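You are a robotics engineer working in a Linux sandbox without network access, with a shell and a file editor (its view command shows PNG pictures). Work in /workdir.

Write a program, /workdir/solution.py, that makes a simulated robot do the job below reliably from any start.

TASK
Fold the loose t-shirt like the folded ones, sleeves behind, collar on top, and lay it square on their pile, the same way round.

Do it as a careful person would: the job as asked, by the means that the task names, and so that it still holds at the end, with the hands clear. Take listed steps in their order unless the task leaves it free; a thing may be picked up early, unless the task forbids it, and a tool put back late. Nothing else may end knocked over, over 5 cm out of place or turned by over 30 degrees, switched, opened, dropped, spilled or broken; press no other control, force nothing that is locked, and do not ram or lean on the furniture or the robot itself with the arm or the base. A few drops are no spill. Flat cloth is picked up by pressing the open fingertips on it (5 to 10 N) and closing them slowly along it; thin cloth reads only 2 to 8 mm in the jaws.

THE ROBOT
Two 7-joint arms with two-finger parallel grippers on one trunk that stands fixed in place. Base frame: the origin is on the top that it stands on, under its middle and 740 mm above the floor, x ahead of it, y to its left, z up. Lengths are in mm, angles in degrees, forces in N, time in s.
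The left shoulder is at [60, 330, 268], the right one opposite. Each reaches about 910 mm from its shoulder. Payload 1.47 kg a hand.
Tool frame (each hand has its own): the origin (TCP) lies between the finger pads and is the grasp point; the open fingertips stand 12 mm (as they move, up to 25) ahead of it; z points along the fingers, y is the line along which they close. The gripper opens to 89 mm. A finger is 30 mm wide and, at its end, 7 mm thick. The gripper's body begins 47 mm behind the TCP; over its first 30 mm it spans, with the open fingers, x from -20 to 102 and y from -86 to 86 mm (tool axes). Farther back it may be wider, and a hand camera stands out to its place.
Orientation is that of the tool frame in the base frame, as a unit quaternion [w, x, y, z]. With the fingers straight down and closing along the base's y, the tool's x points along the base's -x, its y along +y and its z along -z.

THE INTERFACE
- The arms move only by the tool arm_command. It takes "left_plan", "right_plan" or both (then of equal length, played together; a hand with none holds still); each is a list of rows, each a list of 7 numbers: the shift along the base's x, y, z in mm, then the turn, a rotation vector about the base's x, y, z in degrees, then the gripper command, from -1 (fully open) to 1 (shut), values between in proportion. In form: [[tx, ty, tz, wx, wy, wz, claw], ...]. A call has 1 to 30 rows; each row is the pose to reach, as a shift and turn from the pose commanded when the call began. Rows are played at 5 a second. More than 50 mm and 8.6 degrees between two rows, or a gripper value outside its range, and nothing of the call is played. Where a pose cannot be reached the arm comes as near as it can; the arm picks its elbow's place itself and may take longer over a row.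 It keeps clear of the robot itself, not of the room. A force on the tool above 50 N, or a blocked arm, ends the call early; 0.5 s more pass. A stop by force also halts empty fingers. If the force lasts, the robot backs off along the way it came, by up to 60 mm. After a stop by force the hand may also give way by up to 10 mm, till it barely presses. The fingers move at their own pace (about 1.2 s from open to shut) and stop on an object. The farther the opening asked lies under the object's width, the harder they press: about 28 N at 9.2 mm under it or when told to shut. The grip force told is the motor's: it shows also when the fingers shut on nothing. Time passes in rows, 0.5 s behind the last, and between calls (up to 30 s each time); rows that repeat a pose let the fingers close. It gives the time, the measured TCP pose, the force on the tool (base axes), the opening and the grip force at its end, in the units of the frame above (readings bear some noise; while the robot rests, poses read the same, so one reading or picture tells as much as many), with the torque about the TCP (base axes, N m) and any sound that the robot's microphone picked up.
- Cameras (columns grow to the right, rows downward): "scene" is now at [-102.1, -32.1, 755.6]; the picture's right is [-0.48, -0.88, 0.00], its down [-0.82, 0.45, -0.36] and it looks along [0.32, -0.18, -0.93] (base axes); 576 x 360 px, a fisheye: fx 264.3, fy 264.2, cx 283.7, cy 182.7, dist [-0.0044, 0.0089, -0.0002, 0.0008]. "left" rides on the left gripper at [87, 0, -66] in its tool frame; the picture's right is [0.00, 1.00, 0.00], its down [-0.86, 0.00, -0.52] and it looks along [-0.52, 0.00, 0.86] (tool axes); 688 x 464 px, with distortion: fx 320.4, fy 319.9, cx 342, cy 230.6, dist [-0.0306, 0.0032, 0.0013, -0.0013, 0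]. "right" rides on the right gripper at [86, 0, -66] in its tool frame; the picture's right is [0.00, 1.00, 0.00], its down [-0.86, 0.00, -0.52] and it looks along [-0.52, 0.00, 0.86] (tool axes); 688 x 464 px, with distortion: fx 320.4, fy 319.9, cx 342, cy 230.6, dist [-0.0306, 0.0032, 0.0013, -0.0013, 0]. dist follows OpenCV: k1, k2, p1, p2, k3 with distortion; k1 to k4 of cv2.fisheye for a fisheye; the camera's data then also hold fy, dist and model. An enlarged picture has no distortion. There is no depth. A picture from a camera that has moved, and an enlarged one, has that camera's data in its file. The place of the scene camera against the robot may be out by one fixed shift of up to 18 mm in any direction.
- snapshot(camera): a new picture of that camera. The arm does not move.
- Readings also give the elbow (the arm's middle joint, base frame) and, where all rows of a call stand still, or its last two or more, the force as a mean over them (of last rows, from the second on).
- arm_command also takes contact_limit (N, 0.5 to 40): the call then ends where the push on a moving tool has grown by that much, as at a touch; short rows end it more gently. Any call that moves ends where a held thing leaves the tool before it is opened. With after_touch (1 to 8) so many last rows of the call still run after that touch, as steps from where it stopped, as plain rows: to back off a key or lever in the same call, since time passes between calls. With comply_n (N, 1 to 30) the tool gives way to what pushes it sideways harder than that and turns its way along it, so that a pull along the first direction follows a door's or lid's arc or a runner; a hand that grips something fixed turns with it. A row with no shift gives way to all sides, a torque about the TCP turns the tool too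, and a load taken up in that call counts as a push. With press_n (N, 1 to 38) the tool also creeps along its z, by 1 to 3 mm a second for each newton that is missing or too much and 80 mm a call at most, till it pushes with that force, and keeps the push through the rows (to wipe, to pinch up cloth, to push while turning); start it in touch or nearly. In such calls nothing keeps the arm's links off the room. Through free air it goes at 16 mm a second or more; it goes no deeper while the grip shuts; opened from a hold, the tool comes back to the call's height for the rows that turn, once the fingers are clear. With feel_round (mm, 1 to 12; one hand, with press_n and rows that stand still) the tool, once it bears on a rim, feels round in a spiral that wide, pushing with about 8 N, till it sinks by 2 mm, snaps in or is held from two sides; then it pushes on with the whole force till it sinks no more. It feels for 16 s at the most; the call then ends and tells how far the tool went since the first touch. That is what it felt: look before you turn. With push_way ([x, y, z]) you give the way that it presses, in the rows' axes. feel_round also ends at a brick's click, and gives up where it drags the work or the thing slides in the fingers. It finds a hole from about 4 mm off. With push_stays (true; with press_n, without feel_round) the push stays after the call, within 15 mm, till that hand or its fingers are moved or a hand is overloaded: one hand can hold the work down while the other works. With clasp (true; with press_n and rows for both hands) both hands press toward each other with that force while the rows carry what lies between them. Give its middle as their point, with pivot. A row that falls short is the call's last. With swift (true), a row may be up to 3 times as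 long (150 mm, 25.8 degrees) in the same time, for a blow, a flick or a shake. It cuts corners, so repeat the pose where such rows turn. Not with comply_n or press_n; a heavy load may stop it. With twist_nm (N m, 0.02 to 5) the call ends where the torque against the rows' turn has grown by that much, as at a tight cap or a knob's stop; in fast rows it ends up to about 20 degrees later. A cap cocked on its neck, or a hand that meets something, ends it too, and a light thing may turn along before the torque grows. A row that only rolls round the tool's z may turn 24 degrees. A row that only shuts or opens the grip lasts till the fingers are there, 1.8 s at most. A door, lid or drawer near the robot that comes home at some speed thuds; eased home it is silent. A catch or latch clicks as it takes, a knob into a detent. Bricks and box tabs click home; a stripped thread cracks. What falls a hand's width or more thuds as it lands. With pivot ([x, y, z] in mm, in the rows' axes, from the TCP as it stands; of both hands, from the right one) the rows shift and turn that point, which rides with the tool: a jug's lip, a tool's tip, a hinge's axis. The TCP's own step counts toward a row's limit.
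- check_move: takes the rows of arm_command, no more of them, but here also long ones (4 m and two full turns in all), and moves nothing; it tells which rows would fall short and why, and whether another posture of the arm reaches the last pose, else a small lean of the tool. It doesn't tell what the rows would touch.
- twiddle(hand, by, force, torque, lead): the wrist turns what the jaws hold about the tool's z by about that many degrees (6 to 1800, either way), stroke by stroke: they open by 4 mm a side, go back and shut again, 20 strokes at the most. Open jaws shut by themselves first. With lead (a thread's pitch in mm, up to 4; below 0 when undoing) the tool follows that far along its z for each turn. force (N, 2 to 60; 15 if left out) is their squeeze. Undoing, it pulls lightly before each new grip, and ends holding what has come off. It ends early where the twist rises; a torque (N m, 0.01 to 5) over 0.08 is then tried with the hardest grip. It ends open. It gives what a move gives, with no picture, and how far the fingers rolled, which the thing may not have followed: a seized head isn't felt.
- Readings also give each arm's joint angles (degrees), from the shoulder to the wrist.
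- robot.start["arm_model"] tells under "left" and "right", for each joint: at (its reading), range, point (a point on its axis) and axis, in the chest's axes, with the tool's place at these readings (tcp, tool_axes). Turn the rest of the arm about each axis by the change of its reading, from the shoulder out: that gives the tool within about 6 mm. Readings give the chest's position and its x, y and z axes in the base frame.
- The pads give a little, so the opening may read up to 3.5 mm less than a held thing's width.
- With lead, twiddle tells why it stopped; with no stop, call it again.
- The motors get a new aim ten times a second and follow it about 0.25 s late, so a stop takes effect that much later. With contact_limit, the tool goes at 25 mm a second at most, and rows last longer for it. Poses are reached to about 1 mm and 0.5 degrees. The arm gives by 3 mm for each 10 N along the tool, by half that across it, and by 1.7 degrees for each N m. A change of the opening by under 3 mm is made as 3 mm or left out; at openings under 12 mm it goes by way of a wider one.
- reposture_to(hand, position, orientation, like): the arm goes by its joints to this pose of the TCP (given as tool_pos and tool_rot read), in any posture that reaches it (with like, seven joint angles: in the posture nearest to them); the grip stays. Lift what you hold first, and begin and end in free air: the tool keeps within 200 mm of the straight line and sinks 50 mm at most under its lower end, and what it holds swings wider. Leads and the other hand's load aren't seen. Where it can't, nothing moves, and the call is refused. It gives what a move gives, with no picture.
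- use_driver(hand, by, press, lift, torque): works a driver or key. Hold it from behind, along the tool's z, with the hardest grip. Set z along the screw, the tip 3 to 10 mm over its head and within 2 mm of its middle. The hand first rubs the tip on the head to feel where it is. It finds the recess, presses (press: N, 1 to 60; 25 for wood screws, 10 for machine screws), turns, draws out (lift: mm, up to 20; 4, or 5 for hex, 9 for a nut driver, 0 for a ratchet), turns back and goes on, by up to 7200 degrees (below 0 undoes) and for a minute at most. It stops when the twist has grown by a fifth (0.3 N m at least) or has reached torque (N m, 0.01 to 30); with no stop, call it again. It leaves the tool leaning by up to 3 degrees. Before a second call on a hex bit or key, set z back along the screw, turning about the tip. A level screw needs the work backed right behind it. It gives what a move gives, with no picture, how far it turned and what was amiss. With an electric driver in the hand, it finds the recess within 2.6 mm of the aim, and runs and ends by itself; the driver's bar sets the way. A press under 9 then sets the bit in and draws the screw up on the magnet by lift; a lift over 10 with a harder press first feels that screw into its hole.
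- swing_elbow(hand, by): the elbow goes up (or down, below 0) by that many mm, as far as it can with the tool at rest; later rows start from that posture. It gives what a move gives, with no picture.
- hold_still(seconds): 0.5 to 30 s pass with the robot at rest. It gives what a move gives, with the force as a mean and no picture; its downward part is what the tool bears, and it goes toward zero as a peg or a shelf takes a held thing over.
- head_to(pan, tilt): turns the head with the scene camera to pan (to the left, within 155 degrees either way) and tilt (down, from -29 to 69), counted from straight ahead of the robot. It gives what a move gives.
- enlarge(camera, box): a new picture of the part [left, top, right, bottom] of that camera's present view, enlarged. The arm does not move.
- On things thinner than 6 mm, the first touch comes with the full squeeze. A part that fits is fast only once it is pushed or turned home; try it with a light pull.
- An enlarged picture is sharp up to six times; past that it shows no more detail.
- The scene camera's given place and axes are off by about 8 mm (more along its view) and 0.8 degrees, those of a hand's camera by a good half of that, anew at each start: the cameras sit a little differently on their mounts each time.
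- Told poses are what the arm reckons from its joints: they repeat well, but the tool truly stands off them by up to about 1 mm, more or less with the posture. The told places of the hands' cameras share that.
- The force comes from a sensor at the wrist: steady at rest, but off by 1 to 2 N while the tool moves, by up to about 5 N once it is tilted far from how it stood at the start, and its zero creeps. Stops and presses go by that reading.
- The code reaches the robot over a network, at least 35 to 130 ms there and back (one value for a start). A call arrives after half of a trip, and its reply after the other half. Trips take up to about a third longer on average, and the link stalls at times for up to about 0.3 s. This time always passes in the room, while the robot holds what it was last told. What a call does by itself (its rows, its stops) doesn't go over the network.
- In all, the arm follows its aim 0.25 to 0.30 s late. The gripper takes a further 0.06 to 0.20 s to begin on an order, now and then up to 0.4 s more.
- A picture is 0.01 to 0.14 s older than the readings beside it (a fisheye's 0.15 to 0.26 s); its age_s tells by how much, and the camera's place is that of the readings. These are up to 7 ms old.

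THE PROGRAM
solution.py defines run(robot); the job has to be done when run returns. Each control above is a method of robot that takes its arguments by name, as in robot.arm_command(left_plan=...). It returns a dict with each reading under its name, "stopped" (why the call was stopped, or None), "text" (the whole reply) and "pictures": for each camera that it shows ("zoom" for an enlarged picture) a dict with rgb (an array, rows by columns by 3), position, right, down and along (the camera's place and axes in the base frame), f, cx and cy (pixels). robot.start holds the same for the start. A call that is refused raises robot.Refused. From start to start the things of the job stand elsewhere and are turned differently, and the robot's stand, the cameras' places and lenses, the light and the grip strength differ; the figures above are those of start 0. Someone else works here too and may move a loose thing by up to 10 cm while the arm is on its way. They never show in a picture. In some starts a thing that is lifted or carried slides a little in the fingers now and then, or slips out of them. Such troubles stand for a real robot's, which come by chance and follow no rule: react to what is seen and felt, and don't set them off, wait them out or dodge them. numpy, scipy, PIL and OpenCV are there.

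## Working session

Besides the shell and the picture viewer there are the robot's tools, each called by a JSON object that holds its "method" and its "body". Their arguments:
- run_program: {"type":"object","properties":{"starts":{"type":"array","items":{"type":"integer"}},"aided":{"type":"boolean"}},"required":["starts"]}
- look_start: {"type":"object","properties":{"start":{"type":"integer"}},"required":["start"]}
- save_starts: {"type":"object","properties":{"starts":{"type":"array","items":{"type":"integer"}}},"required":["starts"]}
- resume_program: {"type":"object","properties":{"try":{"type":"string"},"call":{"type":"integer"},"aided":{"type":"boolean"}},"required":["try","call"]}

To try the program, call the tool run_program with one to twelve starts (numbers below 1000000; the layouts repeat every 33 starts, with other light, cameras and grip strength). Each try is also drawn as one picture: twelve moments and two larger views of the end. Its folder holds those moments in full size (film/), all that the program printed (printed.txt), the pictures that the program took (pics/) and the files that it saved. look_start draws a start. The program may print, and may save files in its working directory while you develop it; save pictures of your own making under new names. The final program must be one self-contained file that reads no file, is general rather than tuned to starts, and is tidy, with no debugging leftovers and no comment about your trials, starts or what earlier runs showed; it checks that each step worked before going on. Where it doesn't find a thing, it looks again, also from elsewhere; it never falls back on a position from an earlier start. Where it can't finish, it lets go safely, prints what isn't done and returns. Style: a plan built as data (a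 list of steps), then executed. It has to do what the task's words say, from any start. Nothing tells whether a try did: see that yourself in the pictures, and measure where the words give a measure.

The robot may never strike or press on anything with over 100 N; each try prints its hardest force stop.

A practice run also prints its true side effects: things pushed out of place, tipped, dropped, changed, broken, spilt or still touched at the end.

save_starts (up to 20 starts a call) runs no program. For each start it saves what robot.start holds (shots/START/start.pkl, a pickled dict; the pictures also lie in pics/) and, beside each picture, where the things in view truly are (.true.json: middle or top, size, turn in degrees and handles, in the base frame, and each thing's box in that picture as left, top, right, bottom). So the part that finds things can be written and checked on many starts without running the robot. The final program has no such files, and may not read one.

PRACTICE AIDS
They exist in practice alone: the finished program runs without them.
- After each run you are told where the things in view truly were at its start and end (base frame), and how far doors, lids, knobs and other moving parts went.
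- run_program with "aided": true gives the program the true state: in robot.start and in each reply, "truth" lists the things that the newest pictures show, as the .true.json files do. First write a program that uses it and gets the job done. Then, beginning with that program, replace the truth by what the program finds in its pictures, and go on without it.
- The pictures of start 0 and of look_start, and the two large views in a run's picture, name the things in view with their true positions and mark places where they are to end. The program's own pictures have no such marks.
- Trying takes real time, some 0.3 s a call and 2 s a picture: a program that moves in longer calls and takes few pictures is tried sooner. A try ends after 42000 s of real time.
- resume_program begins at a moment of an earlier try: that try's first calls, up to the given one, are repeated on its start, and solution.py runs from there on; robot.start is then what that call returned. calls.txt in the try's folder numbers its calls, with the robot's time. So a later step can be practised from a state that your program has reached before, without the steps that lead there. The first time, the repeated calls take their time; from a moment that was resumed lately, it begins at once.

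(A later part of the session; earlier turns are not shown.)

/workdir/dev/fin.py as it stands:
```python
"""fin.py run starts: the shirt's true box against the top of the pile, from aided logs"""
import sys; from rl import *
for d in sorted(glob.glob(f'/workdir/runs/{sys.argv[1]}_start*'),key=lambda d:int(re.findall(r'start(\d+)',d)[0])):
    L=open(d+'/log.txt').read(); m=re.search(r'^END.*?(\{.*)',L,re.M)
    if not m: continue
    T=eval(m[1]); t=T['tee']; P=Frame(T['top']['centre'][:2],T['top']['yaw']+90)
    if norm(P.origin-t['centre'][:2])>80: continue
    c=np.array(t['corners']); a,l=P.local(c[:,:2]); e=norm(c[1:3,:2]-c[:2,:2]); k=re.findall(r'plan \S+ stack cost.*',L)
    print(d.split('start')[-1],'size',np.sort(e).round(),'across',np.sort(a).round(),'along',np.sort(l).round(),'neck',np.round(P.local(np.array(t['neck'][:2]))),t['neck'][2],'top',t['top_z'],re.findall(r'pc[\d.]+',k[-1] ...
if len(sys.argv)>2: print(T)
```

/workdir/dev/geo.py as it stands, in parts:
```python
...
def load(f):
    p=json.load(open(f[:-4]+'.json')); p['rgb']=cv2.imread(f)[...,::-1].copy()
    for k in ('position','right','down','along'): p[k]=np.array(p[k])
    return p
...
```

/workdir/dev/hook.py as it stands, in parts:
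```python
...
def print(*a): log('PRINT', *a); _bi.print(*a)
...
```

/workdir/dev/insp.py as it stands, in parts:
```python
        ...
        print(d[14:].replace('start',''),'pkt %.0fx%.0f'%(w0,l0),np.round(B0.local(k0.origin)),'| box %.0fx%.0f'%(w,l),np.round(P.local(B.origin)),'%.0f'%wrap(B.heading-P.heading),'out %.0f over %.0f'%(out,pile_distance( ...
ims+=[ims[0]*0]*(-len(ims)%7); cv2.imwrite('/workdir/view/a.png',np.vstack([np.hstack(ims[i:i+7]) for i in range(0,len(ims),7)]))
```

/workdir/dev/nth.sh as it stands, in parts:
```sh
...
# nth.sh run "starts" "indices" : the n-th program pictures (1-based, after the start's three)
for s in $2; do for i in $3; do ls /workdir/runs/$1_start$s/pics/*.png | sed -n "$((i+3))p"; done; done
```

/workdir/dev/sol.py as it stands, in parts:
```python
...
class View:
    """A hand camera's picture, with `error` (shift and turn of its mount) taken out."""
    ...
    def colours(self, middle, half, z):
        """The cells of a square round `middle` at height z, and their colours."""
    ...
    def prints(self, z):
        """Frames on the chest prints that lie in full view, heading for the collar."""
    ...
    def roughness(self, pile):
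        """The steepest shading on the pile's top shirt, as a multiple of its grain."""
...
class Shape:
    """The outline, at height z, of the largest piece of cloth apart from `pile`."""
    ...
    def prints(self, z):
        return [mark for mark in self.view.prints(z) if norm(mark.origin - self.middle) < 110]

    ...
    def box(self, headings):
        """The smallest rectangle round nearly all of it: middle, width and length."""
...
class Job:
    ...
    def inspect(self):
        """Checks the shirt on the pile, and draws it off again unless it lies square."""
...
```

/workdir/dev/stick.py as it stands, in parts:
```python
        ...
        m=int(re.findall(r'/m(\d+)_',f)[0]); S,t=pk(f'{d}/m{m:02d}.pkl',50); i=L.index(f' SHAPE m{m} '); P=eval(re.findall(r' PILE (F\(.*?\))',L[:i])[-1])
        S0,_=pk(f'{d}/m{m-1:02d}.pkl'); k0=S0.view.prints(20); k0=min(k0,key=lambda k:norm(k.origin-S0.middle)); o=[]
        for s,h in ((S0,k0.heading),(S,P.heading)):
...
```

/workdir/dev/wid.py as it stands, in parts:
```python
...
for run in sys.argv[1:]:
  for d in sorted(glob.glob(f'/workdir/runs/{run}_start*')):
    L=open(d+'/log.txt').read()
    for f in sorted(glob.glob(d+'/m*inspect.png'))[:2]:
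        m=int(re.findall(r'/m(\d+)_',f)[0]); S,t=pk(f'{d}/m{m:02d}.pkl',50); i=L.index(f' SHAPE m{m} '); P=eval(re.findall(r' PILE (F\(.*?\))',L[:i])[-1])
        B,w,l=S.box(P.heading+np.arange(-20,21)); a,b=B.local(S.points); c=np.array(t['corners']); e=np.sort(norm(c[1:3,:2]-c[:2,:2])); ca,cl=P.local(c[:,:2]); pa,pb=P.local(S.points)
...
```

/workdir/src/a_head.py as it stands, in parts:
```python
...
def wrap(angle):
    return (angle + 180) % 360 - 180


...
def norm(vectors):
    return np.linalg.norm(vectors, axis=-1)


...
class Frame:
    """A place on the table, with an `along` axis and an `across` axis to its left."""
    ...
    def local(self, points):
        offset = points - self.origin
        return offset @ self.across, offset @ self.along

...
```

{"method": "run_program", "body": {"starts": [231,233,236,238,239,243,245,252,254,256,259,261]}}

```text
start 231: the program ran to its end; ended at 610 s after 266 calls; force stops 0; side effects: none; picture: runs/027_start231/film.png
truly, at the start (base frame, mm): embroidered red t-shirt middle [293.0, -61.0, 26.0], its own corners (two of the hem, then the upper outer ends) [[275.0, -58.0, 1.0], [318.0, -109.0, 1.0], [345.0, -141.0, 5.0], [216.0, 0.0, 1.0]], the middle of its top edge [313.0, -175.0, 1.0], 24% lying open
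truly, at the end (base frame, mm): embroidered red t-shirt middle [306.0, 356.0, 57.0], its own corners (two of the hem, then the upper outer ends) [[268.0, 333.0, 49.0], [262.0, 408.0, 58.0], [244.0, 379.0, 44.0], [252.0, 279.0, 47.0]], the middle of its top edge [178.0, 337.0, 43.0], 31% lying open; folded red t-shirt middle [285.0, 349.0, 10.0], turned 94.0 degrees
Setback while trying to fold the shoulders to the hem: the folded shirt does not match the pile.
The shirt is folded and lies on the pile.

start 233: the program ran to its end; ended at 322 s after 145 calls; force stops 0; side effects: none; picture: runs/027_start233/film.png
truly, at the start (base frame, mm): embroidered red t-shirt middle [266.0, -118.0, 26.0], its own corners (two of the hem, then the upper outer ends) [[247.0, -118.0, 1.0], [298.0, -161.0, 1.0], [330.0, -188.0, 5.0], [179.0, -70.0, 1.0]], the middle of its top edge [304.0, -226.0, 1.0], 24% lying open; folded red t-shirt middle [253.0, 151.0, 31.0], turned 101.0 degrees; folded red t-shirt middle [253.0, 141.0, 10.0], turned 98.0 degrees
truly, at the end (base frame, mm): embroidered red t-shirt middle [275.0, 156.0, 55.0], its own corners (two of the hem, then the upper outer ends) [[242.0, 106.0, 49.0], [239.0, 167.0, 49.0], [192.0, 188.0, 43.0], [215.0, 127.0, 53.0]], the middle of its top edge [148.0, 136.0, 39.0], 31% lying open; folded red t-shirt middle [263.0, 157.0, 31.0], turned 101.0 degrees; folded red t-shirt middle [264.0, 149.0, 10.0], turned 100.0 degrees
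The shirt is folded and lies on the pile.

start 236: the program ran to its end; ended at 313 s after 148 calls; force stops 0; side effects: none; picture: runs/027_start236/film.png
truly, at the start (base frame, mm): embroidered red t-shirt middle [197.0, 46.0, 26.0], its own corners (two of the hem, then the upper outer ends) [[215.0, 42.0, 1.0], [173.0, 94.0, 1.0], [146.0, 126.0, 5.0], [273.0, -17.0, 1.0]], the middle of its top edge [179.0, 160.0, 1.0], 24% lying open; folded red t-shirt middle [275.0, -282.0, 31.0], turned -93.0 degrees; folded red t-shirt middle [273.0, -282.0, 10.0], turned -96.0 degrees
truly, at the end (base frame, mm): embroidered red t-shirt middle [288.0, -285.0, 55.0], its own corners (two of the hem, then the upper outer ends) [[331.0, -262.0, 56.0], [316.0, -305.0, 52.0], [368.0, -330.0, 43.0], [323.0, -192.0, 55.0]], the middle of its top edge [420.0, -266.0, 42.0], 31% lying open; folded red t-shirt middle [307.0, -289.0, 31.0], turned -87.0 degrees; folded red t-shirt middle [307.0, -286.0, 10.0], turned -89.0 degrees
The shirt is folded and lies on the pile.

start 238: the program ran to its end; ended at 496 s after 212 calls; force stops 0; side effects: none; picture: runs/027_start238/film.png
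truly, at the start (base frame, mm): embroidered red t-shirt middle [167.0, -159.0, 26.0], its own corners (two of the hem, then the upper outer ends) [[183.0, -170.0, 1.0], [164.0, -106.0, 1.0], [151.0, -66.0, 5.0], [213.0, -247.0, 1.0]], the middle of its top edge [195.0, -48.0, 1.0], 24% lying open; folded red t-shirt middle [106.0, -542.0, 31.0], turned -91.0 degrees; folded red t-shirt middle [104.0, -540.0, 10.0], turned -94.0 degrees
truly, at the end (base frame, mm): embroidered red t-shirt middle [99.0, -529.0, 57.0], its own corners (two of the hem, then the upper outer ends) [[150.0, -486.0, 44.0], [135.0, -560.0, 57.0], [171.0, -600.0, 47.0], [148.0, -470.0, 62.0]], the middle of its top edge [227.0, -517.0, 43.0], 30% lying open; folded red t-shirt middle [122.0, -536.0, 31.0], turned -90.0 degrees; folded red t-shirt middle [125.0, -533.0, 10.0], turned -91.0 degrees
The shirt is folded and lies on the pile.

start 239: the program ran to its end; ended at 405 s after 182 calls; force stops 0; side effects: none; picture: runs/027_start239/film.png
truly, at the start (base frame, mm): embroidered red t-shirt middle [200.0, 95.0, 26.0], its own corners (two of the hem, then the upper outer ends) [[217.0, 87.0, 1.0], [190.0, 148.0, 1.0], [172.0, 186.0, 5.0], [258.0, 14.0, 1.0]], the middle of its top edge [213.0, 209.0, 1.0], 24% lying open; folded red t-shirt middle [221.0, -165.0, 31.0], turned -88.0 degrees
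truly, at the end (base frame, mm): embroidered red t-shirt middle [225.0, -181.0, 55.0], its own corners (two of the hem, then the upper outer ends) [[281.0, -126.0, 48.0], [269.0, -193.0, 50.0], [302.0, -199.0, 43.0], [264.0, -104.0, 57.0]], the middle of its top edge [351.0, -163.0, 43.0], 30% lying open; folded red t-shirt middle [240.0, -177.0, 31.0], turned -84.0 degrees; folded red t-shirt middle [243.0, -170.0, 10.0], turned -85.0 degrees
The shirt is folded and lies on the pile.

start 243: the program ran to its end; ended at 326 s after 147 calls; force stops 0; side effects: none; picture: runs/027_start243/film.png
truly, at the start (base frame, mm): embroidered red t-shirt middle [262.0, 116.0, 26.0], its own corners (two of the hem, then the upper outer ends) [[243.0, 119.0, 1.0], [288.0, 70.0, 1.0], [317.0, 39.0, 5.0], [182.0, 175.0, 1.0]], the middle of its top edge [286.0, 4.0, 1.0], 24% lying open; folded red t-shirt middle [167.0, 511.0, 31.0], turned 81.0 degrees
truly, at the end (base frame, mm): embroidered red t-shirt middle [196.0, 508.0, 56.0], its own corners (two of the hem, then the upper outer ends) [[151.0, 495.0, 53.0], [178.0, 552.0, 52.0], [142.0, 536.0, 43.0], [115.0, 460.0, 43.0]], the middle of its top edge [69.0, 544.0, 41.0], 31% lying open
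The shirt is folded and lies on the pile.

start 245: the program ran to its end; ended at 318 s after 146 calls; force stops 0; side effects: none; picture: runs/027_start245/film.png
truly, at the start (base frame, mm): embroidered red t-shirt middle [330.0, -102.0, 26.0], its own corners (two of the hem, then the upper outer ends) [[316.0, -90.0, 1.0], [326.0, -156.0, 1.0], [334.0, -197.0, 5.0], [296.0, -10.0, 1.0]], the middle of its top edge [289.0, -209.0, 1.0], 24% lying open; folded red t-shirt middle [259.0, 145.0, 31.0], turned 86.0 degrees; folded red t-shirt middle [260.0, 146.0, 10.0], turned 83.0 degrees
truly, at the end (base frame, mm): embroidered red t-shirt middle [282.0, 151.0, 55.0], its own corners (two of the hem, then the upper outer ends) [[244.0, 136.0, 54.0], [256.0, 177.0, 54.0], [216.0, 167.0, 43.0], [221.0, 114.0, 43.0]], the middle of its top edge [150.0, 147.0, 38.0], 31% lying open; folded red t-shirt middle [270.0, 154.0, 31.0], turned 89.0 degrees; folded red t-shirt middle [272.0, 152.0, 10.0], turned 88.0 degrees
The shirt is folded and lies on the pile.

start 252: the program ran to its end; ended at 337 s after 147 calls; force stops 0; side effects: none; picture: runs/027_start252/film.png
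truly, at the start (base frame, mm): embroidered red t-shirt middle [169.0, 118.0, 26.0], its own corners (two of the hem, then the upper outer ends) [[188.0, 115.0, 1.0], [143.0, 164.0, 1.0], [114.0, 195.0, 5.0], [249.0, 59.0, 1.0]], the middle of its top edge [146.0, 230.0, 1.0], 24% lying open; folded red t-shirt middle [217.0, -117.0, 31.0], turned -63.0 degrees; folded red t-shirt middle [214.0, -118.0, 10.0], turned -66.0 degrees
truly, at the end (base frame, mm): embroidered red t-shirt middle [230.0, -118.0, 55.0], its own corners (two of the hem, then the upper outer ends) [[262.0, -105.0, 56.0], [266.0, -147.0, 53.0], [321.0, -152.0, 43.0], [277.0, -40.0, 43.0]], the middle of its top edge [358.0, -68.0, 41.0], 32% lying open; folded red t-shirt middle [250.0, -118.0, 31.0], turned -74.0 degrees; folded red t-shirt middle [248.0, -113.0, 10.0], turned -75.0 degrees
The shirt is folded and lies on the pile.

start 254: the program ran to its end; ended at 347 s after 154 calls; force stops 0; side effects: none; picture: runs/027_start254/film.png
truly, at the start (base frame, mm): embroidered red t-shirt middle [177.0, 96.0, 26.0], its own corners (two of the hem, then the upper outer ends) [[192.0, 86.0, 1.0], [175.0, 150.0, 1.0], [163.0, 190.0, 5.0], [221.0, 8.0, 1.0]], the middle of its top edge [207.0, 207.0, 1.0], 24% lying open; folded red t-shirt middle [219.0, -143.0, 31.0], turned -74.0 degrees; folded red t-shirt middle [218.0, -135.0, 10.0], turned -77.0 degrees
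truly, at the end (base frame, mm): embroidered red t-shirt middle [217.0, -149.0, 56.0], its own corners (two of the hem, then the upper outer ends) [[262.0, -117.0, 53.0], [262.0, -169.0, 54.0], [264.0, -199.0, 42.0], [269.0, -72.0, 42.0]], the middle of its top edge [347.0, -133.0, 43.0], 31% lying open; folded red t-shirt middle [239.0, -149.0, 31.0], turned -81.0 degrees; folded red t-shirt middle [241.0, -141.0, 10.0], turned -81.0 degrees
The shirt is folded and lies on the pile.

start 256: the program ran to its end; ended at 303 s after 143 calls; force stops 0; side effects: none; picture: runs/027_start256/film.png
truly, at the start (base frame, mm): embroidered red t-shirt middle [258.0, -216.0, 26.0], its own corners (two of the hem, then the upper outer ends) [[241.0, -209.0, 1.0], [273.0, -267.0, 1.0], [294.0, -304.0, 5.0], [195.0, -140.0, 1.0]], the middle of its top edge [255.0, -330.0, 1.0], 24% lying open; folded red t-shirt middle [242.0, 115.0, 31.0], turned 68.0 degrees; folded red t-shirt middle [244.0, 107.0, 10.0], turned 65.0 degrees
truly, at the end (base frame, mm): embroidered red t-shirt middle [264.0, 112.0, 55.0], its own corners (two of the hem, then the upper outer ends) [[223.0, 89.0, 51.0], [224.0, 136.0, 50.0], [213.0, 165.0, 42.0], [205.0, 67.0, 46.0]], the middle of its top edge [134.0, 126.0, 35.0], 30% lying open; folded red t-shirt middle [253.0, 116.0, 31.0], turned 82.0 degrees; folded red t-shirt middle [256.0, 119.0, 10.0], turned 81.0 degrees
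The shirt is folded and lies on the pile.

start 259: the program ran to its end; ended at 321 s after 146 calls; force stops 0; side effects: none; picture: runs/027_start259/film.png
truly, at the start (base frame, mm): embroidered red t-shirt middle [331.0, -175.0, 26.0], its own corners (two of the hem, then the upper outer ends) [[313.0, -170.0, 1.0], [350.0, -225.0, 1.0], [374.0, -260.0, 5.0], [261.0, -105.0, 1.0]], the middle of its top edge [338.0, -290.0, 1.0], 24% lying open; folded red t-shirt middle [233.0, 68.0, 31.0], turned 75.0 degrees; folded red t-shirt middle [235.0, 65.0, 10.0], turned 72.0 degrees
truly, at the end (base frame, mm): embroidered red t-shirt middle [260.0, 69.0, 55.0], its own corners (two of the hem, then the upper outer ends) [[208.0, 63.0, 63.0], [214.0, 108.0, 50.0], [205.0, 122.0, 43.0], [190.0, 19.0, 44.0]], the middle of its top edge [136.0, 82.0, 43.0], 29% lying open
The shirt is folded and lies on the pile.

start 261: the program ran to its end; ended at 1365 s after 581 calls; force stops 0; side effects: none; picture: runs/027_start261/film.png
truly, at the start (base frame, mm): embroidered red t-shirt middle [338.0, 103.0, 26.0], its own corners (two of the hem, then the upper outer ends) [[320.0, 106.0, 1.0], [362.0, 55.0, 1.0], [390.0, 23.0, 5.0], [262.0, 165.0, 1.0]], the middle of its top edge [357.0, -11.0, 1.0], 24% lying open; folded red t-shirt middle [281.0, 512.0, 31.0], turned 124.0 degrees; folded red t-shirt middle [286.0, 514.0, 10.0], turned 121.0 degrees
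truly, at the end (base frame, mm): embroidered red t-shirt middle [279.0, 507.0, 56.0], its own corners (two of the hem, then the upper outer ends) [[262.0, 476.0, 50.0], [238.0, 511.0, 52.0], [201.0, 509.0, 42.0], [240.0, 436.0, 46.0]], the middle of its top edge [161.0, 458.0, 36.0], 31% lying open; folded red t-shirt middle [272.0, 499.0, 10.0], turned 107.0 degrees
Setback while trying to check that it lies square: the shirt did not lie square on the pile.
Setback while trying to fold the shoulders to the hem: the folded shirt does not match the pile.
Setback while trying to check that it lies square: the shirt did not lie square on the pile.
The shirt is folded and lies on the pile.
```

```bash
cd /workdir; cp solution.py dev/solution027.py; cp -r src dev/src027; ls runs/027_start231 runs/027_start231/film; ls runs/027_start231/pics | tail -12; tail -22 runs/027_start231/calls.txt | cut -c1-150; cat dev/geo.py
```

```text
runs/027_start231:
calls.txt
film
film.png
pics
printed.txt
solution.py

runs/027_start231/film:
00_0s.png
01_28s.png
02_55s.png
03_84s.png
04_112s.png
05_143s.png
06_198s.png
07_250s.png
08_309s.png
09_384s.png
10_500s.png
11_610s.png
280_left.json
280_left.png
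282_left.json
282_left.png
297_left.json
297_left.png
298_left.json
298_left.png
305_left.json
305_left.png
311_left.json
311_left.png
245 559.5 s arm_command
246 561.8 s arm_command
247 568.6 s arm_command
248 575.6 s arm_command
249 578.7 s reposture_to
250 580.5 s reposture_to
251 582.3 s arm_command
252 582.4 s snapshot
253 582.8 s snapshot
254 585.6 s reposture_to
255 587.1 s arm_command
256 590.0 s arm_command
257 592.9 s arm_command
258 595.2 s reposture_to
259 595.4 s snapshot
260 598.0 s reposture_to
261 599.3 s arm_command
262 602.3 s arm_command
263 604.8 s arm_command
264 607.2 s reposture_to
265 607.4 s snapshot
266 610.3 s reposture_to
import cv2,numpy as np
def project(p,P):
    P=np.asarray(P,float); d=P-np.asarray(p['position'])
    x=d@np.asarray(p['right']); y=d@np.asarray(p['down']); z=d@np.asarray(p['along'])
    k=p.get('dist'); m=p.get('model')
    if m=='fisheye':
        r=np.hypot(x,y)+1e-9; t=np.arctan2(r,z); td=t*(1+k[0]*t**2+k[1]*t**4+k[2]*t**6+k[3]*t**8)
        a,b=td*x/r,td*y/r
    else:
        z=np.where(z>1,z,np.nan); a,b=x/z,y/z
        if k is not None:
            r2=a*a+b*b; s=1+k[0]*r2+k[1]*r2**2+k[4]*r2**3
            a,b=a*s+2*k[2]*a*b+k[3]*(r2+2*a*a),b*s+k[2]*(r2+2*b*b)+2*k[3]*a*b
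    return np.stack([p['f']*a+p['cx'],p.get('fy',p['f'])*b+p['cy']],-1)
def top(p,x0,x1,y0,y1,res=2.,z=0.):
    xs=np.arange(x1,x0,-res); ys=np.arange(y1,y0,-res)
    X,Y=np.meshgrid(xs,ys,indexing='ij')
    uv=np.nan_to_num(project(p,np.stack([X,Y,X*0+z],-1)),nan=-9).astype(np.float32)
    return cv2.remap(p['rgb'],uv[...,0],uv[...,1],cv2.INTER_CUBIC)
import json
def load(f):
    p=json.load(open(f[:-4]+'.json')); p['rgb']=cv2.imread(f)[...,::-1].copy()
    for k in ('position','right','down','along'): p[k]=np.array(p[k])
    return p
def grid(im,x1,y1,res,step=50):
    im=im.copy(); H,W=im.shape[:2]; o=im.copy()
    for x in range(-1000,1000,step):
        r=int((x1-x)/res); cv2.line(o,(0,r),(W,r),(0,255,255),1)
    for y in range(-1000,1000,step):
        c=int((y1-y)/res); cv2.line(o,(c,0),(c,H),(0,255,255),1)
    im=cv2.addWeighted(im,.8,o,.2,0)
    for x in range(-1000,1000,100): cv2.putText(im,str(x),(0,int((x1-x)/res)),0,.4,(0,0,255),1); cv2.putText(im,str(x),(int((y1-x)/res),H-4),0,.4,(0,0,255),1)
    return im
```

View /workdir/runs/027_start256/film.png

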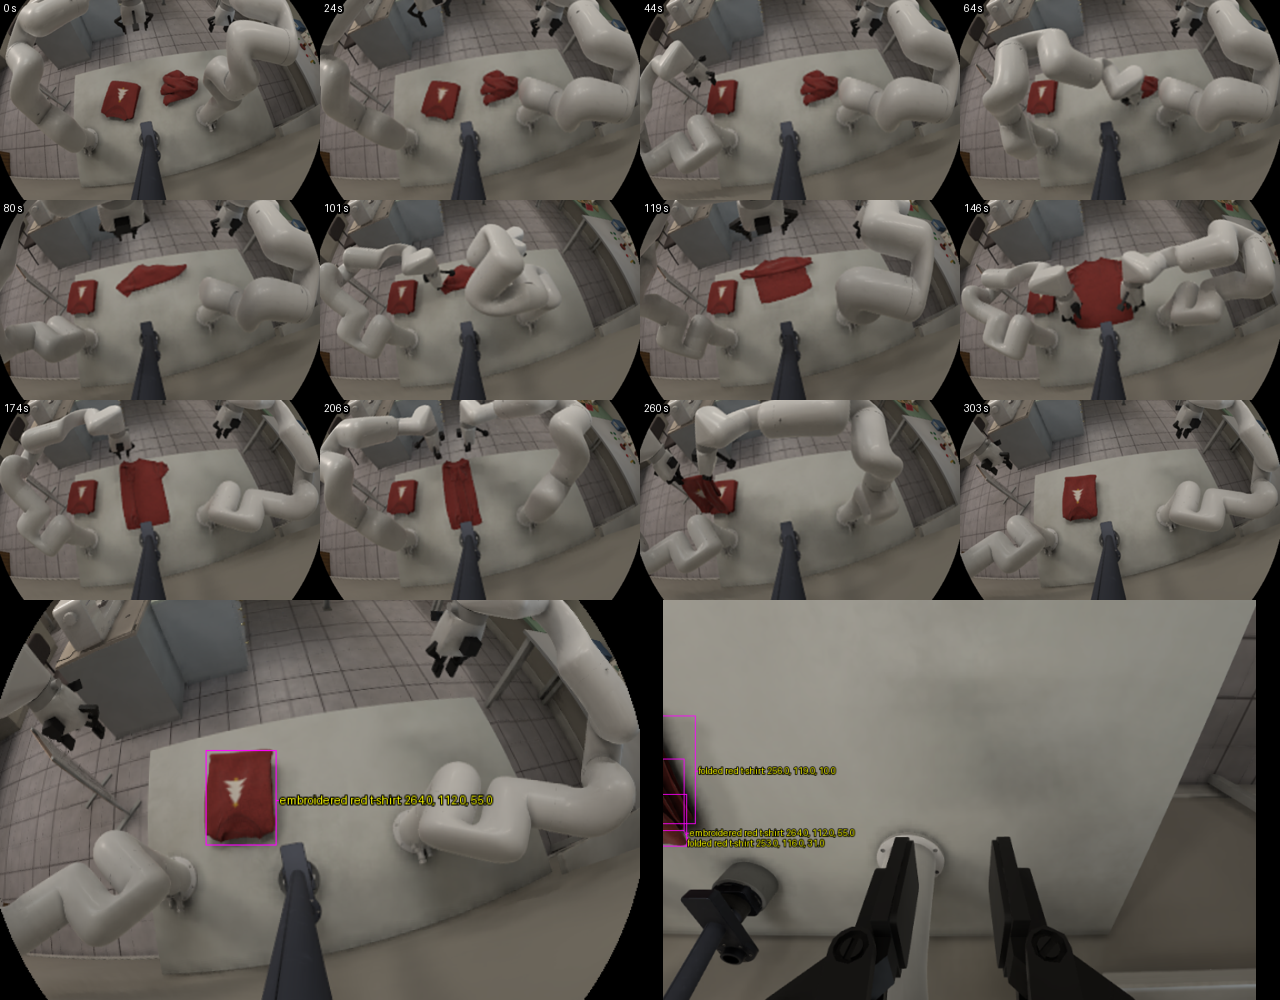

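```bash
cd /workdir/dev; cat > ends.py <<'E'
"""ends.py run [start=x,y,yaw ...]: last hand picture of each try, rectified, with the pile's rectangle (true if given, else fitted)"""
import sys; from rl import *; import sol
run=sys.argv[1]; T={a.split('=')[0]:eval(a.split('=')[1]) for a in sys.argv[2:]}; ims=[]
for d in sorted(glob.glob(f'/workdir/runs/{run}_start*'),key=lambda d:int(d.split('start')[-1])):
    s=d.split('start')[-1]; f=sorted(glob.glob(d+'/pics/*.png'),key=lambda f:int(f.split('/')[-1].split('_')[0]))[-1]; V=View(load(f))
    S=Shape(V,None,700,50); k=S.prints(58)
    B,w,l=S.box((k[0].heading if k else 180)+np.arange(-30,31))
    P=Frame(T[s][:2],T[s][2]+90) if s in T else B
    a,b=P.local(S.points); ba,bb=B.local(S.points)
    print(s,'box %.0fx%.0f ptp %.0fx%.0f'%(w,l,np.ptp(ba),np.ptp(bb)),'beyond pile',np.round([a.max()-94.5,-a.min()-94.5,b.max()-114.5,-b.min()-114.5]),'print',k and np.round([*P.local(k[0].origin),wrap(k[0].heading-P.heading)]),'rough %.1f'%V.roughness(B),'' if s in T else '(fitted)')
    sol.CELL=0.8; c,col=V.colours(P.origin,230,50); sol.CELL=2
    im=np.clip(col*215/max(np.percentile(col,85),30),0,255).astype(np.uint8)[::-1,::-1,::-1].copy(); n=len(im)
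    im=cv2.warpAffine(im,cv2.getRotationMatrix2D((n/2,n/2),-P.heading,1),(n,n))
    for m,colr in ((0,(0,255,0)),(15,(0,255,255))):
        o=im.copy(); cv2.rectangle(o,(int(n/2-(94.5+m)/.8),int(n/2-(114.5+m)/.8)),(int(n/2+(94.5+m)/.8),int(n/2+(114.5+m)/.8)),colr,1); im=cv2.addWeighted(im,.55,o,.45,0)
    im=im[n//2-195:n//2+195,n//2-170:n//2+170].copy(); cv2.putText(im,s,(3,16),0,.55,(255,0,0),2); ims.append(im)
ims+=[ims[0]*0]*(-len(ims)%4)
cv2.imwrite('/workdir/view/a.png',np.vstack([np.hstack(ims[i:i+4]) for i in range(0,len(ims),4)]))
E
python3 ends.py 027 233=263,157,101 236=307,-289,-87 238=122,-536,-90 239=240,-177,-84 245=270,154,89 252=250,-118,-74 254=239,-149,-81 256=253,116,82 231=285,349,94 261=272,499,107
```

```text
231 box 186x235 ptp 196x248 beyond pile [-3. 10.  0. 18.] print [  1. -24.   6.] rough 2.5 
233 box 187x237 ptp 200x245 beyond pile [10.  1.  4. 13.] print [-2. -3.  2.] rough 2.0 
236 box 181x240 ptp 186x251 beyond pile [ 1.  5. 11. 13.] print [  3. -15.   7.] rough 2.4 
238 box 179x233 ptp 184x244 beyond pile [  8. -13.  -0.  15.] print [ 15. -19.   6.] rough 2.6 
239 box 185x244 ptp 193x254 beyond pile [-3.  6.  8. 18.] print [ -5. -18.   4.] rough 2.1 
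243 box 192x246 ptp 202x255 beyond pile [ 8.  5. 15. 11.] print [-6.  4.  1.] rough 2.3 (fitted)
245 box 188x246 ptp 196x255 beyond pile [ 8. -0.  8. 19.] print [-0. -2.  5.] rough 2.0 
252 box 187x244 ptp 200x254 beyond pile [12.  4.  9. 16.] print [ 12. -11.   5.] rough 2.5 
254 box 186x239 ptp 194x250 beyond pile [11. -6.  6. 16.] print [  1. -18.   1.] rough 2.2 
256 box 188x246 ptp 196x258 beyond pile [13. -7. 15. 15.] print [ 4. -2.  3.] rough 2.1 
259 box 188x239 ptp 202x252 beyond pile [ 6.  8. 14.  8.] print [-3. -2.  1.] rough 2.3 (fitted)
261 box 188x239 ptp 196x248 beyond pile [ 7.  3. 17. 11.] print [-1.  2.  8.] rough 1.9 
```

View /workdir/view/a.png

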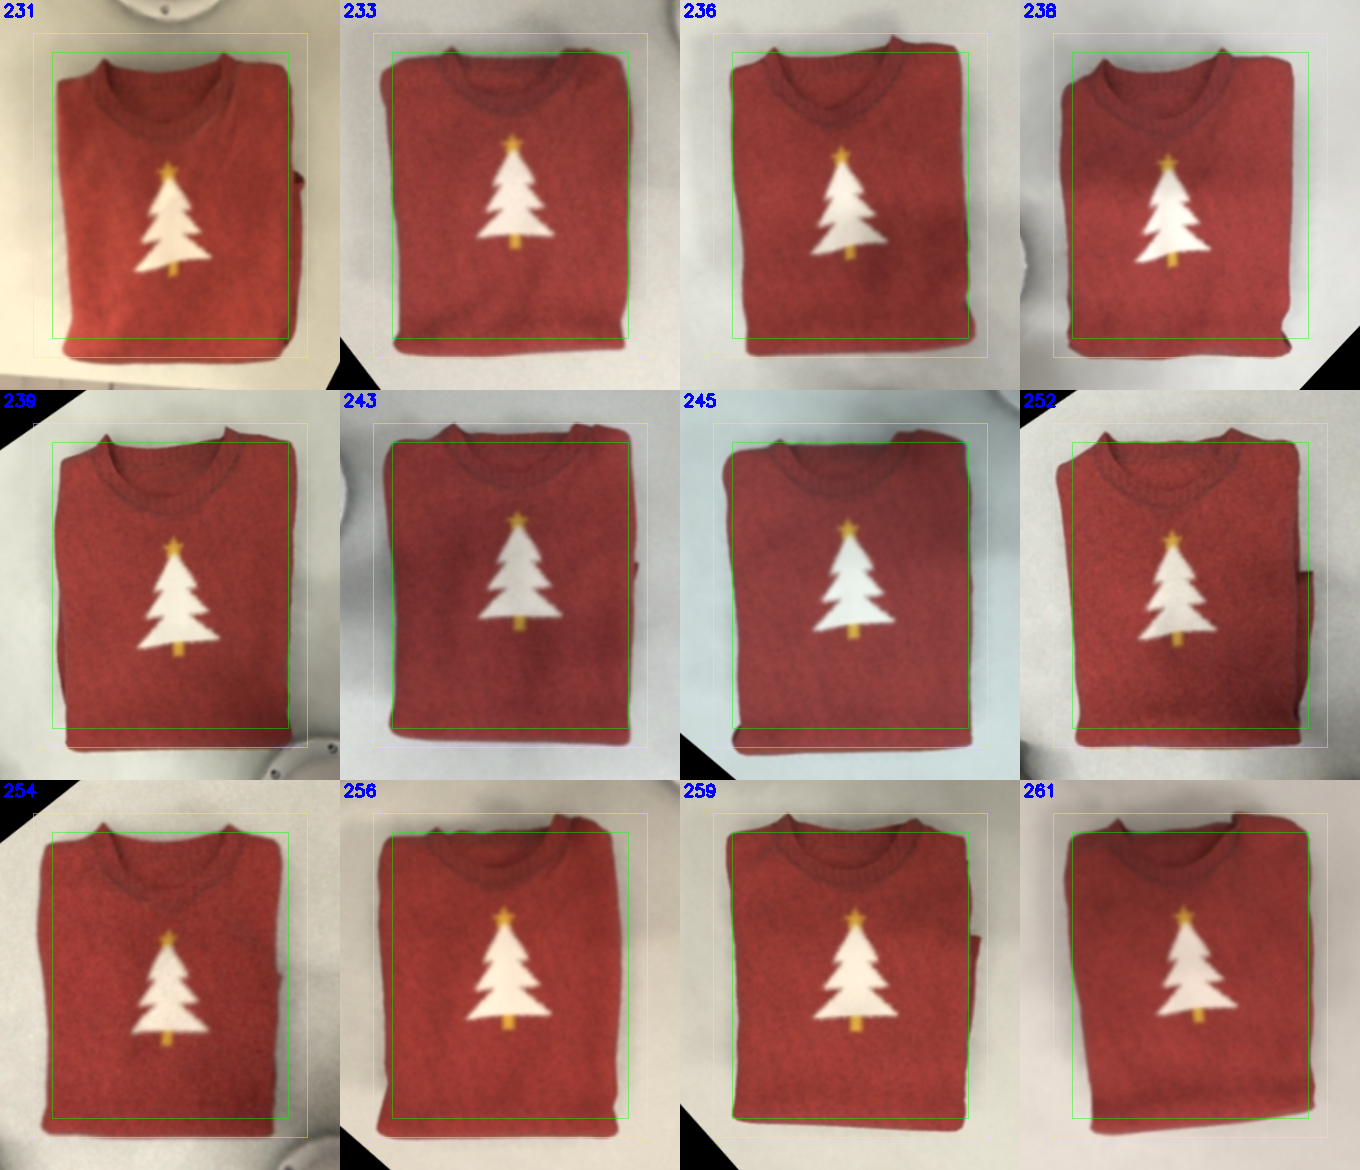

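```bash
cd /workdir/dev; python3 fin.py 026 x; cat > cen.py <<'E'
import sys; from rl import *
for run in sys.argv[1:]:
  for d in sorted(glob.glob(f'/workdir/runs/{run}_start*')):
    L=open(d+'/log.txt').read(); m=re.findall(r'^ FULL (\{.*)',L,re.M)
    if not m or 'lies on the pile' not in L: continue
    T=eval(m[-1]); t=T['tee']; P=Frame(T['top']['centre'][:2],T['top']['yaw']+90)
    if norm(P.origin-t['centre'][:2])>50: continue
    c=np.array(t['corners']); a,l=P.local(c[:,:2]); oc=np.array(t['own_corners'])
    print(d[14:],'centre',np.round(P.local(np.array(t['centre'][:2]))),'box mid',np.round([a.mean(),l.mean()]),'box along',np.sort(l).round(),'neck',np.round(P.local(np.array(t['neck'][:2]))),'hem',P.local(oc[:2,:2])[1].round(),'slv',P.local(oc[2:,:2])[1].round(),t.get('size'),t['top_z'])
E
python3 cen.py 021 022 023 026
```

```text
199 size [186. 227.] across [-94. -87.  85.  92.] along [-116. -112.  108.  115.] neck [  2. 117.] 40.0 top 77.0 ['pc0.8', 'pc3.3']
202 size [184. 227.] across [-81. -78.  85. 103.] along [-117. -112.  108.  110.] neck [ 17. 114.] 41.0 top 79.0 ['pc0.8', 'pc2.5']
203 size [182. 233.] across [-95. -90.  82.  86.] along [-124. -116.  109.  117.] neck [ -1. 118.] 40.0 top 76.0 ['pc1.2', 'pc3.0']
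207 size [214. 234.] across [-112.  -91.   88.  102.] along [-118. -104.  115.  118.] neck [ 27. 121.] 23.0 top 78.0 ['pc0.4', 'pc2.2']
213 size [168. 233.] across [-91. -90.  76.  91.] along [-116. -107.  111.  118.] neck [ -9. 119.] 39.0 top 76.0 ['pc1.6', 'pc3.3']
222 size [174. 220.] across [-75. -71.  87. 102.] along [-117. -115.  102.  116.] neck [  7. 116.] 41.0 top 82.0 ['pc0.4', 'pc3.0']
224 size [177. 239.] across [-83. -72.  92. 105.] along [-102.  -99.  124.  136.] neck [ 19. 122.] 26.0 top 75.0 ['pc0.8', 'pc2.5']
225 size [175. 219.] across [-85. -79.  87.  96.] along [-111. -105.  110.  114.] neck [  4. 116.] 40.0 top 78.0 ['pc1.6', 'pc3.3']
226 size [187. 213.] across [-100.  -78.  104.  110.] along [-109. -106.  107.  112.] neck [ -5. 122.] 36.0 top 79.0 ['pc0.4', 'pc1.8']
229 size [197. 214.] across [-91. -75.  99. 106.] along [-113. -111.  103.  115.] neck [  6. 116.] 39.0 top 75.0 ['pc0.4', 'pc2.9']
230 size [183. 238.] across [-86. -82.  92. 100.] along [-117. -117.  103.  121.] neck [  9. 119.] 36.0 top 78.0 ['pc1.2', 'pc1.2']
{'tee': {'name': 'embroidered red t-shirt', 'centre': [288.0, 156.0, 54.0], 'corners': [[399.0, 238.0, 64.0], [161.0, 250.0, 37.0], [166.0, 67.0, 46.0], [386.0, 60.0, 66.0]], 'top_z': 78.0, 'own_corners': [[230.0, 62.0, 54.0], [254.0, 193.0, 49.0], [220.0, 173.0, 43.0], [233.0, 127.0, 43.0]], 'lies_open': 0.32, 'neck': [157.0, 159.0, 36.0]}, 'top': {'name': 'folded red t-shirt', 'centre': [276.0, 160.0, 31.0], 'size': [189.0, 229.0, 21.0], 'yaw': 86.0, 'tilt': 0, 'foot_top_z': [21.0, 42.0]}, 'low': {'name': 'folded red t-shirt', 'centre': [279.0, 161.0, 10.0], 'size': [189.0, 229.0, 21.0], 'yaw': 85.0, 'tilt': 0, 'foot_top_z': [-2.0, 22.0]}}
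021_start102 centre [  5. -12.] box mid [ 5. -3.] box along [-114. -113.  100.  115.] neck [ 15. 113.] hem [52. 27.] slv [42. 29.] None 76.0
021_start104 centre [  3. -11.] box mid [ 5. -3.] box along [-119. -116.  108.  116.] neck [  4. 116.] hem [31. 15.] slv [66. 53.] None 75.0
021_start105 centre [ 4. -5.] box mid [5. 1.] box along [-117. -112.  111.  121.] neck [ 11. 121.] hem [20. 27.] slv [60. 53.] None 75.0
021_start106 centre [  3. -21.] box mid [ 4. -7.] box along [-123. -111.   93.  113.] neck [ 14. 101.] hem [31. 25.] slv [63. 12.] None 79.0
021_start107 centre [  3. -20.] box mid [  0. -11.] box along [-122. -119.   92.  107.] neck [  8. 105.] hem [41. 22.] slv [55. 21.] None 74.0
021_start112 centre [ -1. -12.] box mid [-3. -6.] box along [-112. -109.   92.  105.] neck [ -3. 107.] hem [61. 32.] slv [53. 33.] None 81.0
021_start117 centre [  2. -19.] box mid [  7. -15.] box along [-119. -113.   82.   90.] neck [17. 96.] hem [53. 42.] slv [18. 10.] None 76.0
021_start120 centre [  3. -23.] box mid [ -2. -12.] box along [-116. -116.   89.   97.] neck [ 6. 94.] hem [43. 34.] slv [ 27. -15.] None 81.0
021_start122 centre [  7. -18.] box mid [ 1. -8.] box along [-118. -118.   96.  106.] neck [  8. 108.] hem [41. 22.] slv [46. 11.] None 78.0
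021_start128 centre [  1. -10.] box mid [2. 0.] box along [-112. -107.  111.  111.] neck [ -8. 118.] hem [35. 16.] slv [65. 49.] None 78.0
021_start129 centre [ -0. -15.] box mid [ 2. -8.] box along [-115. -111.   92.  101.] neck [  8. 106.] hem [42. 20.] slv [63. 45.] None 76.0
021_start99 centre [-1. -6.] box mid [1. 1.] box along [-114. -111.  106.  123.] neck [  7. 120.] hem [37. 11.] slv [52. 56.] None 76.0
022_start137 centre [  3. -20.] box mid [  1. -11.] box along [-126. -119.   98.  103.] neck [ 16. 112.] hem [21. 24.] slv [66. 36.] None 77.0
022_start143 centre [-4. -2.] box mid [-2. -0.] box along [-109. -106.  105.  109.] neck [ -3. 119.] hem [34. 50.] slv [65. 56.] None 79.0
022_start149 centre [ 2. -3.] box mid [4. 6.] box along [-111. -105.  119.  120.] neck [  7. 120.] hem [46. 23.] slv [40. 63.] None 76.0
022_start152 centre [ 6. -9.] box mid [ 6. -5.] box along [-118. -116.  105.  108.] neck [ 16. 121.] hem [-2. 12.] slv [73. 65.] None 76.0
023_start167 centre [  2. -12.] box mid [ 5. -4.] box along [-117. -114.  101.  114.] neck [ 14. 118.] hem [31. 12.] slv [49. 40.] None 80.0
023_start170 centre [  2. -23.] box mid [  3. -13.] box along [-131. -119.   97.  102.] neck [  6. 113.] hem [12.  8.] slv [40. 21.] None 77.0
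023_start175 centre [  3. -23.] box mid [ 5. -7.] box along [-121. -121.  101.  112.] neck [  8. 110.] hem [19. 13.] slv [57. 28.] None 78.0
023_start176 centre [-1. -9.] box mid [3. 0.] box along [-110. -109.  106.  114.] neck [  2. 120.] hem [28. 30.] slv [60. 48.] None 79.0
023_start179 centre [  5. -11.] box mid [ 7. -2.] box along [-117. -109.  108.  108.] neck [ 14. 119.] hem [31. 20.] slv [46. 54.] None 78.0
023_start181 centre [  1. -12.] box mid [ 7. -7.] box along [-119. -115.   99.  108.] neck [  6. 110.] hem [28. 15.] slv [49. 57.] None 79.0
023_start184 centre [ -1. -10.] box mid [-1. -7.] box along [-115. -110.   99.  100.] neck [  6. 112.] hem [45. 29.] slv [55. 55.] None 79.0
023_start185 centre [ 4. -8.] box mid [ 7. -1.] box along [-118. -114.  114.  115.] neck [ 17. 119.] hem [20. 22.] slv [62. 55.] None 74.0
023_start187 centre [ -3. -13.] box mid [ 2. -1.] box along [-113. -111.  109.  111.] neck [ -5. 117.] hem [26. 40.] slv [47. 38.] None 78.0
026_start199 centre [ -1. -10.] box mid [-1. -1.] box along [-116. -112.  108.  115.] neck [  2. 117.] hem [38. 13.] slv [52. 63.] None 77.0
026_start202 centre [  4. -11.] box mid [ 7. -2.] box along [-117. -112.  108.  110.] neck [ 17. 114.] hem [46. 13.] slv [57. 52.] None 79.0
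026_start203 centre [ -1. -16.] box mid [-4. -4.] box along [-124. -116.  109.  117.] neck [ -1. 118.] hem [25. 10.] slv [49. 44.] None 76.0
026_start207 centre [-2. -3.] box mid [-4.  3.] box along [-118. -104.  115.  118.] neck [ 27. 121.] hem [32. 10.] slv [114.  34.] None 78.0
026_start213 centre [ -4. -10.] box mid [-4.  2.] box along [-116. -107.  111.  118.] neck [ -9. 119.] hem [39. 24.] slv [65. 42.] None 76.0
026_start222 centre [  1. -10.] box mid [11. -3.] box along [-117. -115.  102.  116.] neck [  7. 116.] hem [21. 30.] slv [65. 53.] None 82.0
026_start224 centre [6. 4.] box mid [10. 15.] box along [-102.  -99.  124.  136.] neck [ 19. 122.] hem [50. 49.] slv [70. 49.] None 75.0
026_start225 centre [ 3. -7.] box mid [5. 2.] box along [-111. -105.  110.  114.] neck [  4. 116.] hem [52. 33.] slv [62. 47.] None 78.0
026_start226 centre [ 2. -7.] box mid [9. 1.] box along [-109. -106.  107.  112.] neck [ -5. 122.] hem [42. 31.] slv [57. 59.] None 79.0
026_start229 centre [ 3. -7.] box mid [10. -1.] box along [-113. -111.  103.  115.] neck [  6. 116.] hem [31. 40.] slv [67. 48.] None 75.0
026_start230 centre [  3. -12.] box mid [ 6. -2.] box along [-117. -117.  103.  121.] neck [  9. 119.] hem [39. 24.] slv [57. 41.] None 78.0
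```

```bash
cd /workdir/dev; for v in 018 020 021 022 023 026; do echo $v $(grep -h -E "pull \+ [0-9]+|^PACKET_LENGTH" src$v/*.py); done; cat > ext.py <<'E'
import sys; from rl import *
R=[]
for run in sys.argv[1:]:
  for d in sorted(glob.glob(f'/workdir/runs/{run}_start*')):
    L=open(d+'/log.txt').read(); fs=sorted(glob.glob(d+'/m*inspect.png'))
    if not fs or 'lies on the pile' not in L: continue
    m=int(re.findall(r'/m(\d+)_',fs[-1])[0]); i=L.index(f' SHAPE m{m} '); P=eval(re.findall(r' PILE (F\(.*?\))',L[:i])[-1])
    S,t=pk(f'{d}/m{m:02d}.pkl',60); S2,_=pk(f'{d}/m{m:02d}.pkl',42)
    N=[float(x) for x in re.findall(r'NEAT \w+ \[(.*?)\]',L[:i])[-1].split()]
    S0,t0=pk(f'{d}/m{m-1:02d}.pkl'); k0=S0.prints(20)
    if not k0: continue
    B,w,l=S0.box(k0[0].heading+np.arange(-30,31))
    a,b=P.local(S.points); a2,b2=P.local(S2.points); c=np.array(t['corners']); cl=np.sort(P.local(c[:,:2])[1]); n=P.local(np.array(t['neck'][:2]))[1]
    R.append((round(l),'fold %.0f (mid %.0f, true corner %.0f) tips %.0f neck %.0f => full %.0f neck-fold %.0f'%(b.min(),b[abs(a)<20].min(),cl[0],b2.max(),n,b2.max()-b.min(),n-b[abs(a)<20].min()),d[14:]))
for r in sorted(R): print(*r)
E
python3 ext.py 021 022 023 026
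```

```text
018
020
021
022 PACKET_LENGTH = 237 # before it is carried, which draws it together a little path.arc(body.at(side all.sh base0.py base1.py build.sh cen.py dbg.py ends.py ev.py exp6.py exp7.py exp8.py fin.py geo.py grid.py h_drag.py h_fault.py h_lay.py h_see.py h_t.py h_var.py h_which.py half.py hems.py hf.py hook.py iktest.py insp.py its.txt lay.py lays.py m1.txt m2.txt maps.py mock.py mont.py mont0.py mont1.py nth.sh pkt.py pre1.py pre2.py rl.py scan.py seq.py shear.py sidef.py sides.py slv.py sol.py solution027.py src018 src020 src021 src022 src023 src026 src027 stick.py sub.py t.py top.py tops.py which.py why.py wid.py zoom.py 81, pull + 17), 22, 120, 12, -stoop all.sh base0.py base1.py build.sh cen.py dbg.py ends.py ev.py exp6.py exp7.py exp8.py fin.py geo.py grid.py h_drag.py h_fault.py h_lay.py h_see.py h_t.py h_var.py h_which.py half.py hems.py hf.py hook.py iktest.py insp.py its.txt lay.py lays.py m1.txt m2.txt maps.py mock.py mont.py mont0.py mont1.py nth.sh pkt.py pre1.py pre2.py rl.py scan.py seq.py shear.py sidef.py sides.py slv.py sol.py solution027.py src018 src020 src021 src022 src023 src026 src027 stick.py sub.py t.py top.py tops.py which.py why.py wid.py zoom.py body.along)
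023 PACKET_LENGTH = 237 # before it is carried, which draws it together a little path.arc(body.at(side all.sh base0.py base1.py build.sh cen.py dbg.py ends.py ev.py exp6.py exp7.py exp8.py fin.py geo.py grid.py h_drag.py h_fault.py h_lay.py h_see.py h_t.py h_var.py h_which.py half.py hems.py hf.py hook.py iktest.py insp.py its.txt lay.py lays.py m1.txt m2.txt maps.py mock.py mont.py mont0.py mont1.py nth.sh pkt.py pre1.py pre2.py rl.py scan.py seq.py shear.py sidef.py sides.py slv.py sol.py solution027.py src018 src020 src021 src022 src023 src026 src027 stick.py sub.py t.py top.py tops.py which.py why.py wid.py zoom.py 81, pull + 17), 22, 120, 12, -stoop all.sh base0.py base1.py build.sh cen.py dbg.py ends.py ev.py exp6.py exp7.py exp8.py fin.py geo.py grid.py h_drag.py h_fault.py h_lay.py h_see.py h_t.py h_var.py h_which.py half.py hems.py hf.py hook.py iktest.py insp.py its.txt lay.py lays.py m1.txt m2.txt maps.py mock.py mont.py mont0.py mont1.py nth.sh pkt.py pre1.py pre2.py rl.py scan.py seq.py shear.py sidef.py sides.py slv.py sol.py solution027.py src018 src020 src021 src022 src023 src026 src027 stick.py sub.py t.py top.py tops.py which.py why.py wid.py zoom.py body.along)
026 PACKET_LENGTH = 237 # before it is carried, which draws it together a little path.arc(body.at(side all.sh base0.py base1.py build.sh cen.py dbg.py ends.py ev.py exp6.py exp7.py exp8.py fin.py geo.py grid.py h_drag.py h_fault.py h_lay.py h_see.py h_t.py h_var.py h_which.py half.py hems.py hf.py hook.py iktest.py insp.py its.txt lay.py lays.py m1.txt m2.txt maps.py mock.py mont.py mont0.py mont1.py nth.sh pkt.py pre1.py pre2.py rl.py scan.py seq.py shear.py sidef.py sides.py slv.py sol.py solution027.py src018 src020 src021 src022 src023 src026 src027 stick.py sub.py t.py top.py tops.py which.py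 why.py wid.py zoom.py 81, pull + 17), 22, 120, 12, -stoop all.sh base0.py base1.py build.sh cen.py dbg.py ends.py ev.py exp6.py exp7.py exp8.py fin.py geo.py grid.py h_drag.py h_fault.py h_lay.py h_see.py h_t.py h_var.py h_which.py half.py hems.py hf.py hook.py iktest.py insp.py its.txt lay.py lays.py m1.txt m2.txt maps.py mock.py mont.py mont0.py mont1.py nth.sh pkt.py pre1.py pre2.py rl.py scan.py seq.py shear.py sidef.py sides.py slv.py sol.py solution027.py src018 src020 src021 src022 src023 src026 src027 stick.py sub.py t.py top.py tops.py which.py why.py wid.py zoom.py body.along)Traceback (most recent call last):
  File "/workdir/dev/ext.py", line 9, in <module>
    N=[float(x) for x in re.findall(r'NEAT \w+ \[(.*?)\]',L[:i])[-1].split()]
                         ~~~~~~~~~~~~~~~~~~~~~~~~~~~~~~~~~~~~~~~^^^^
IndexError: list index out of range
```

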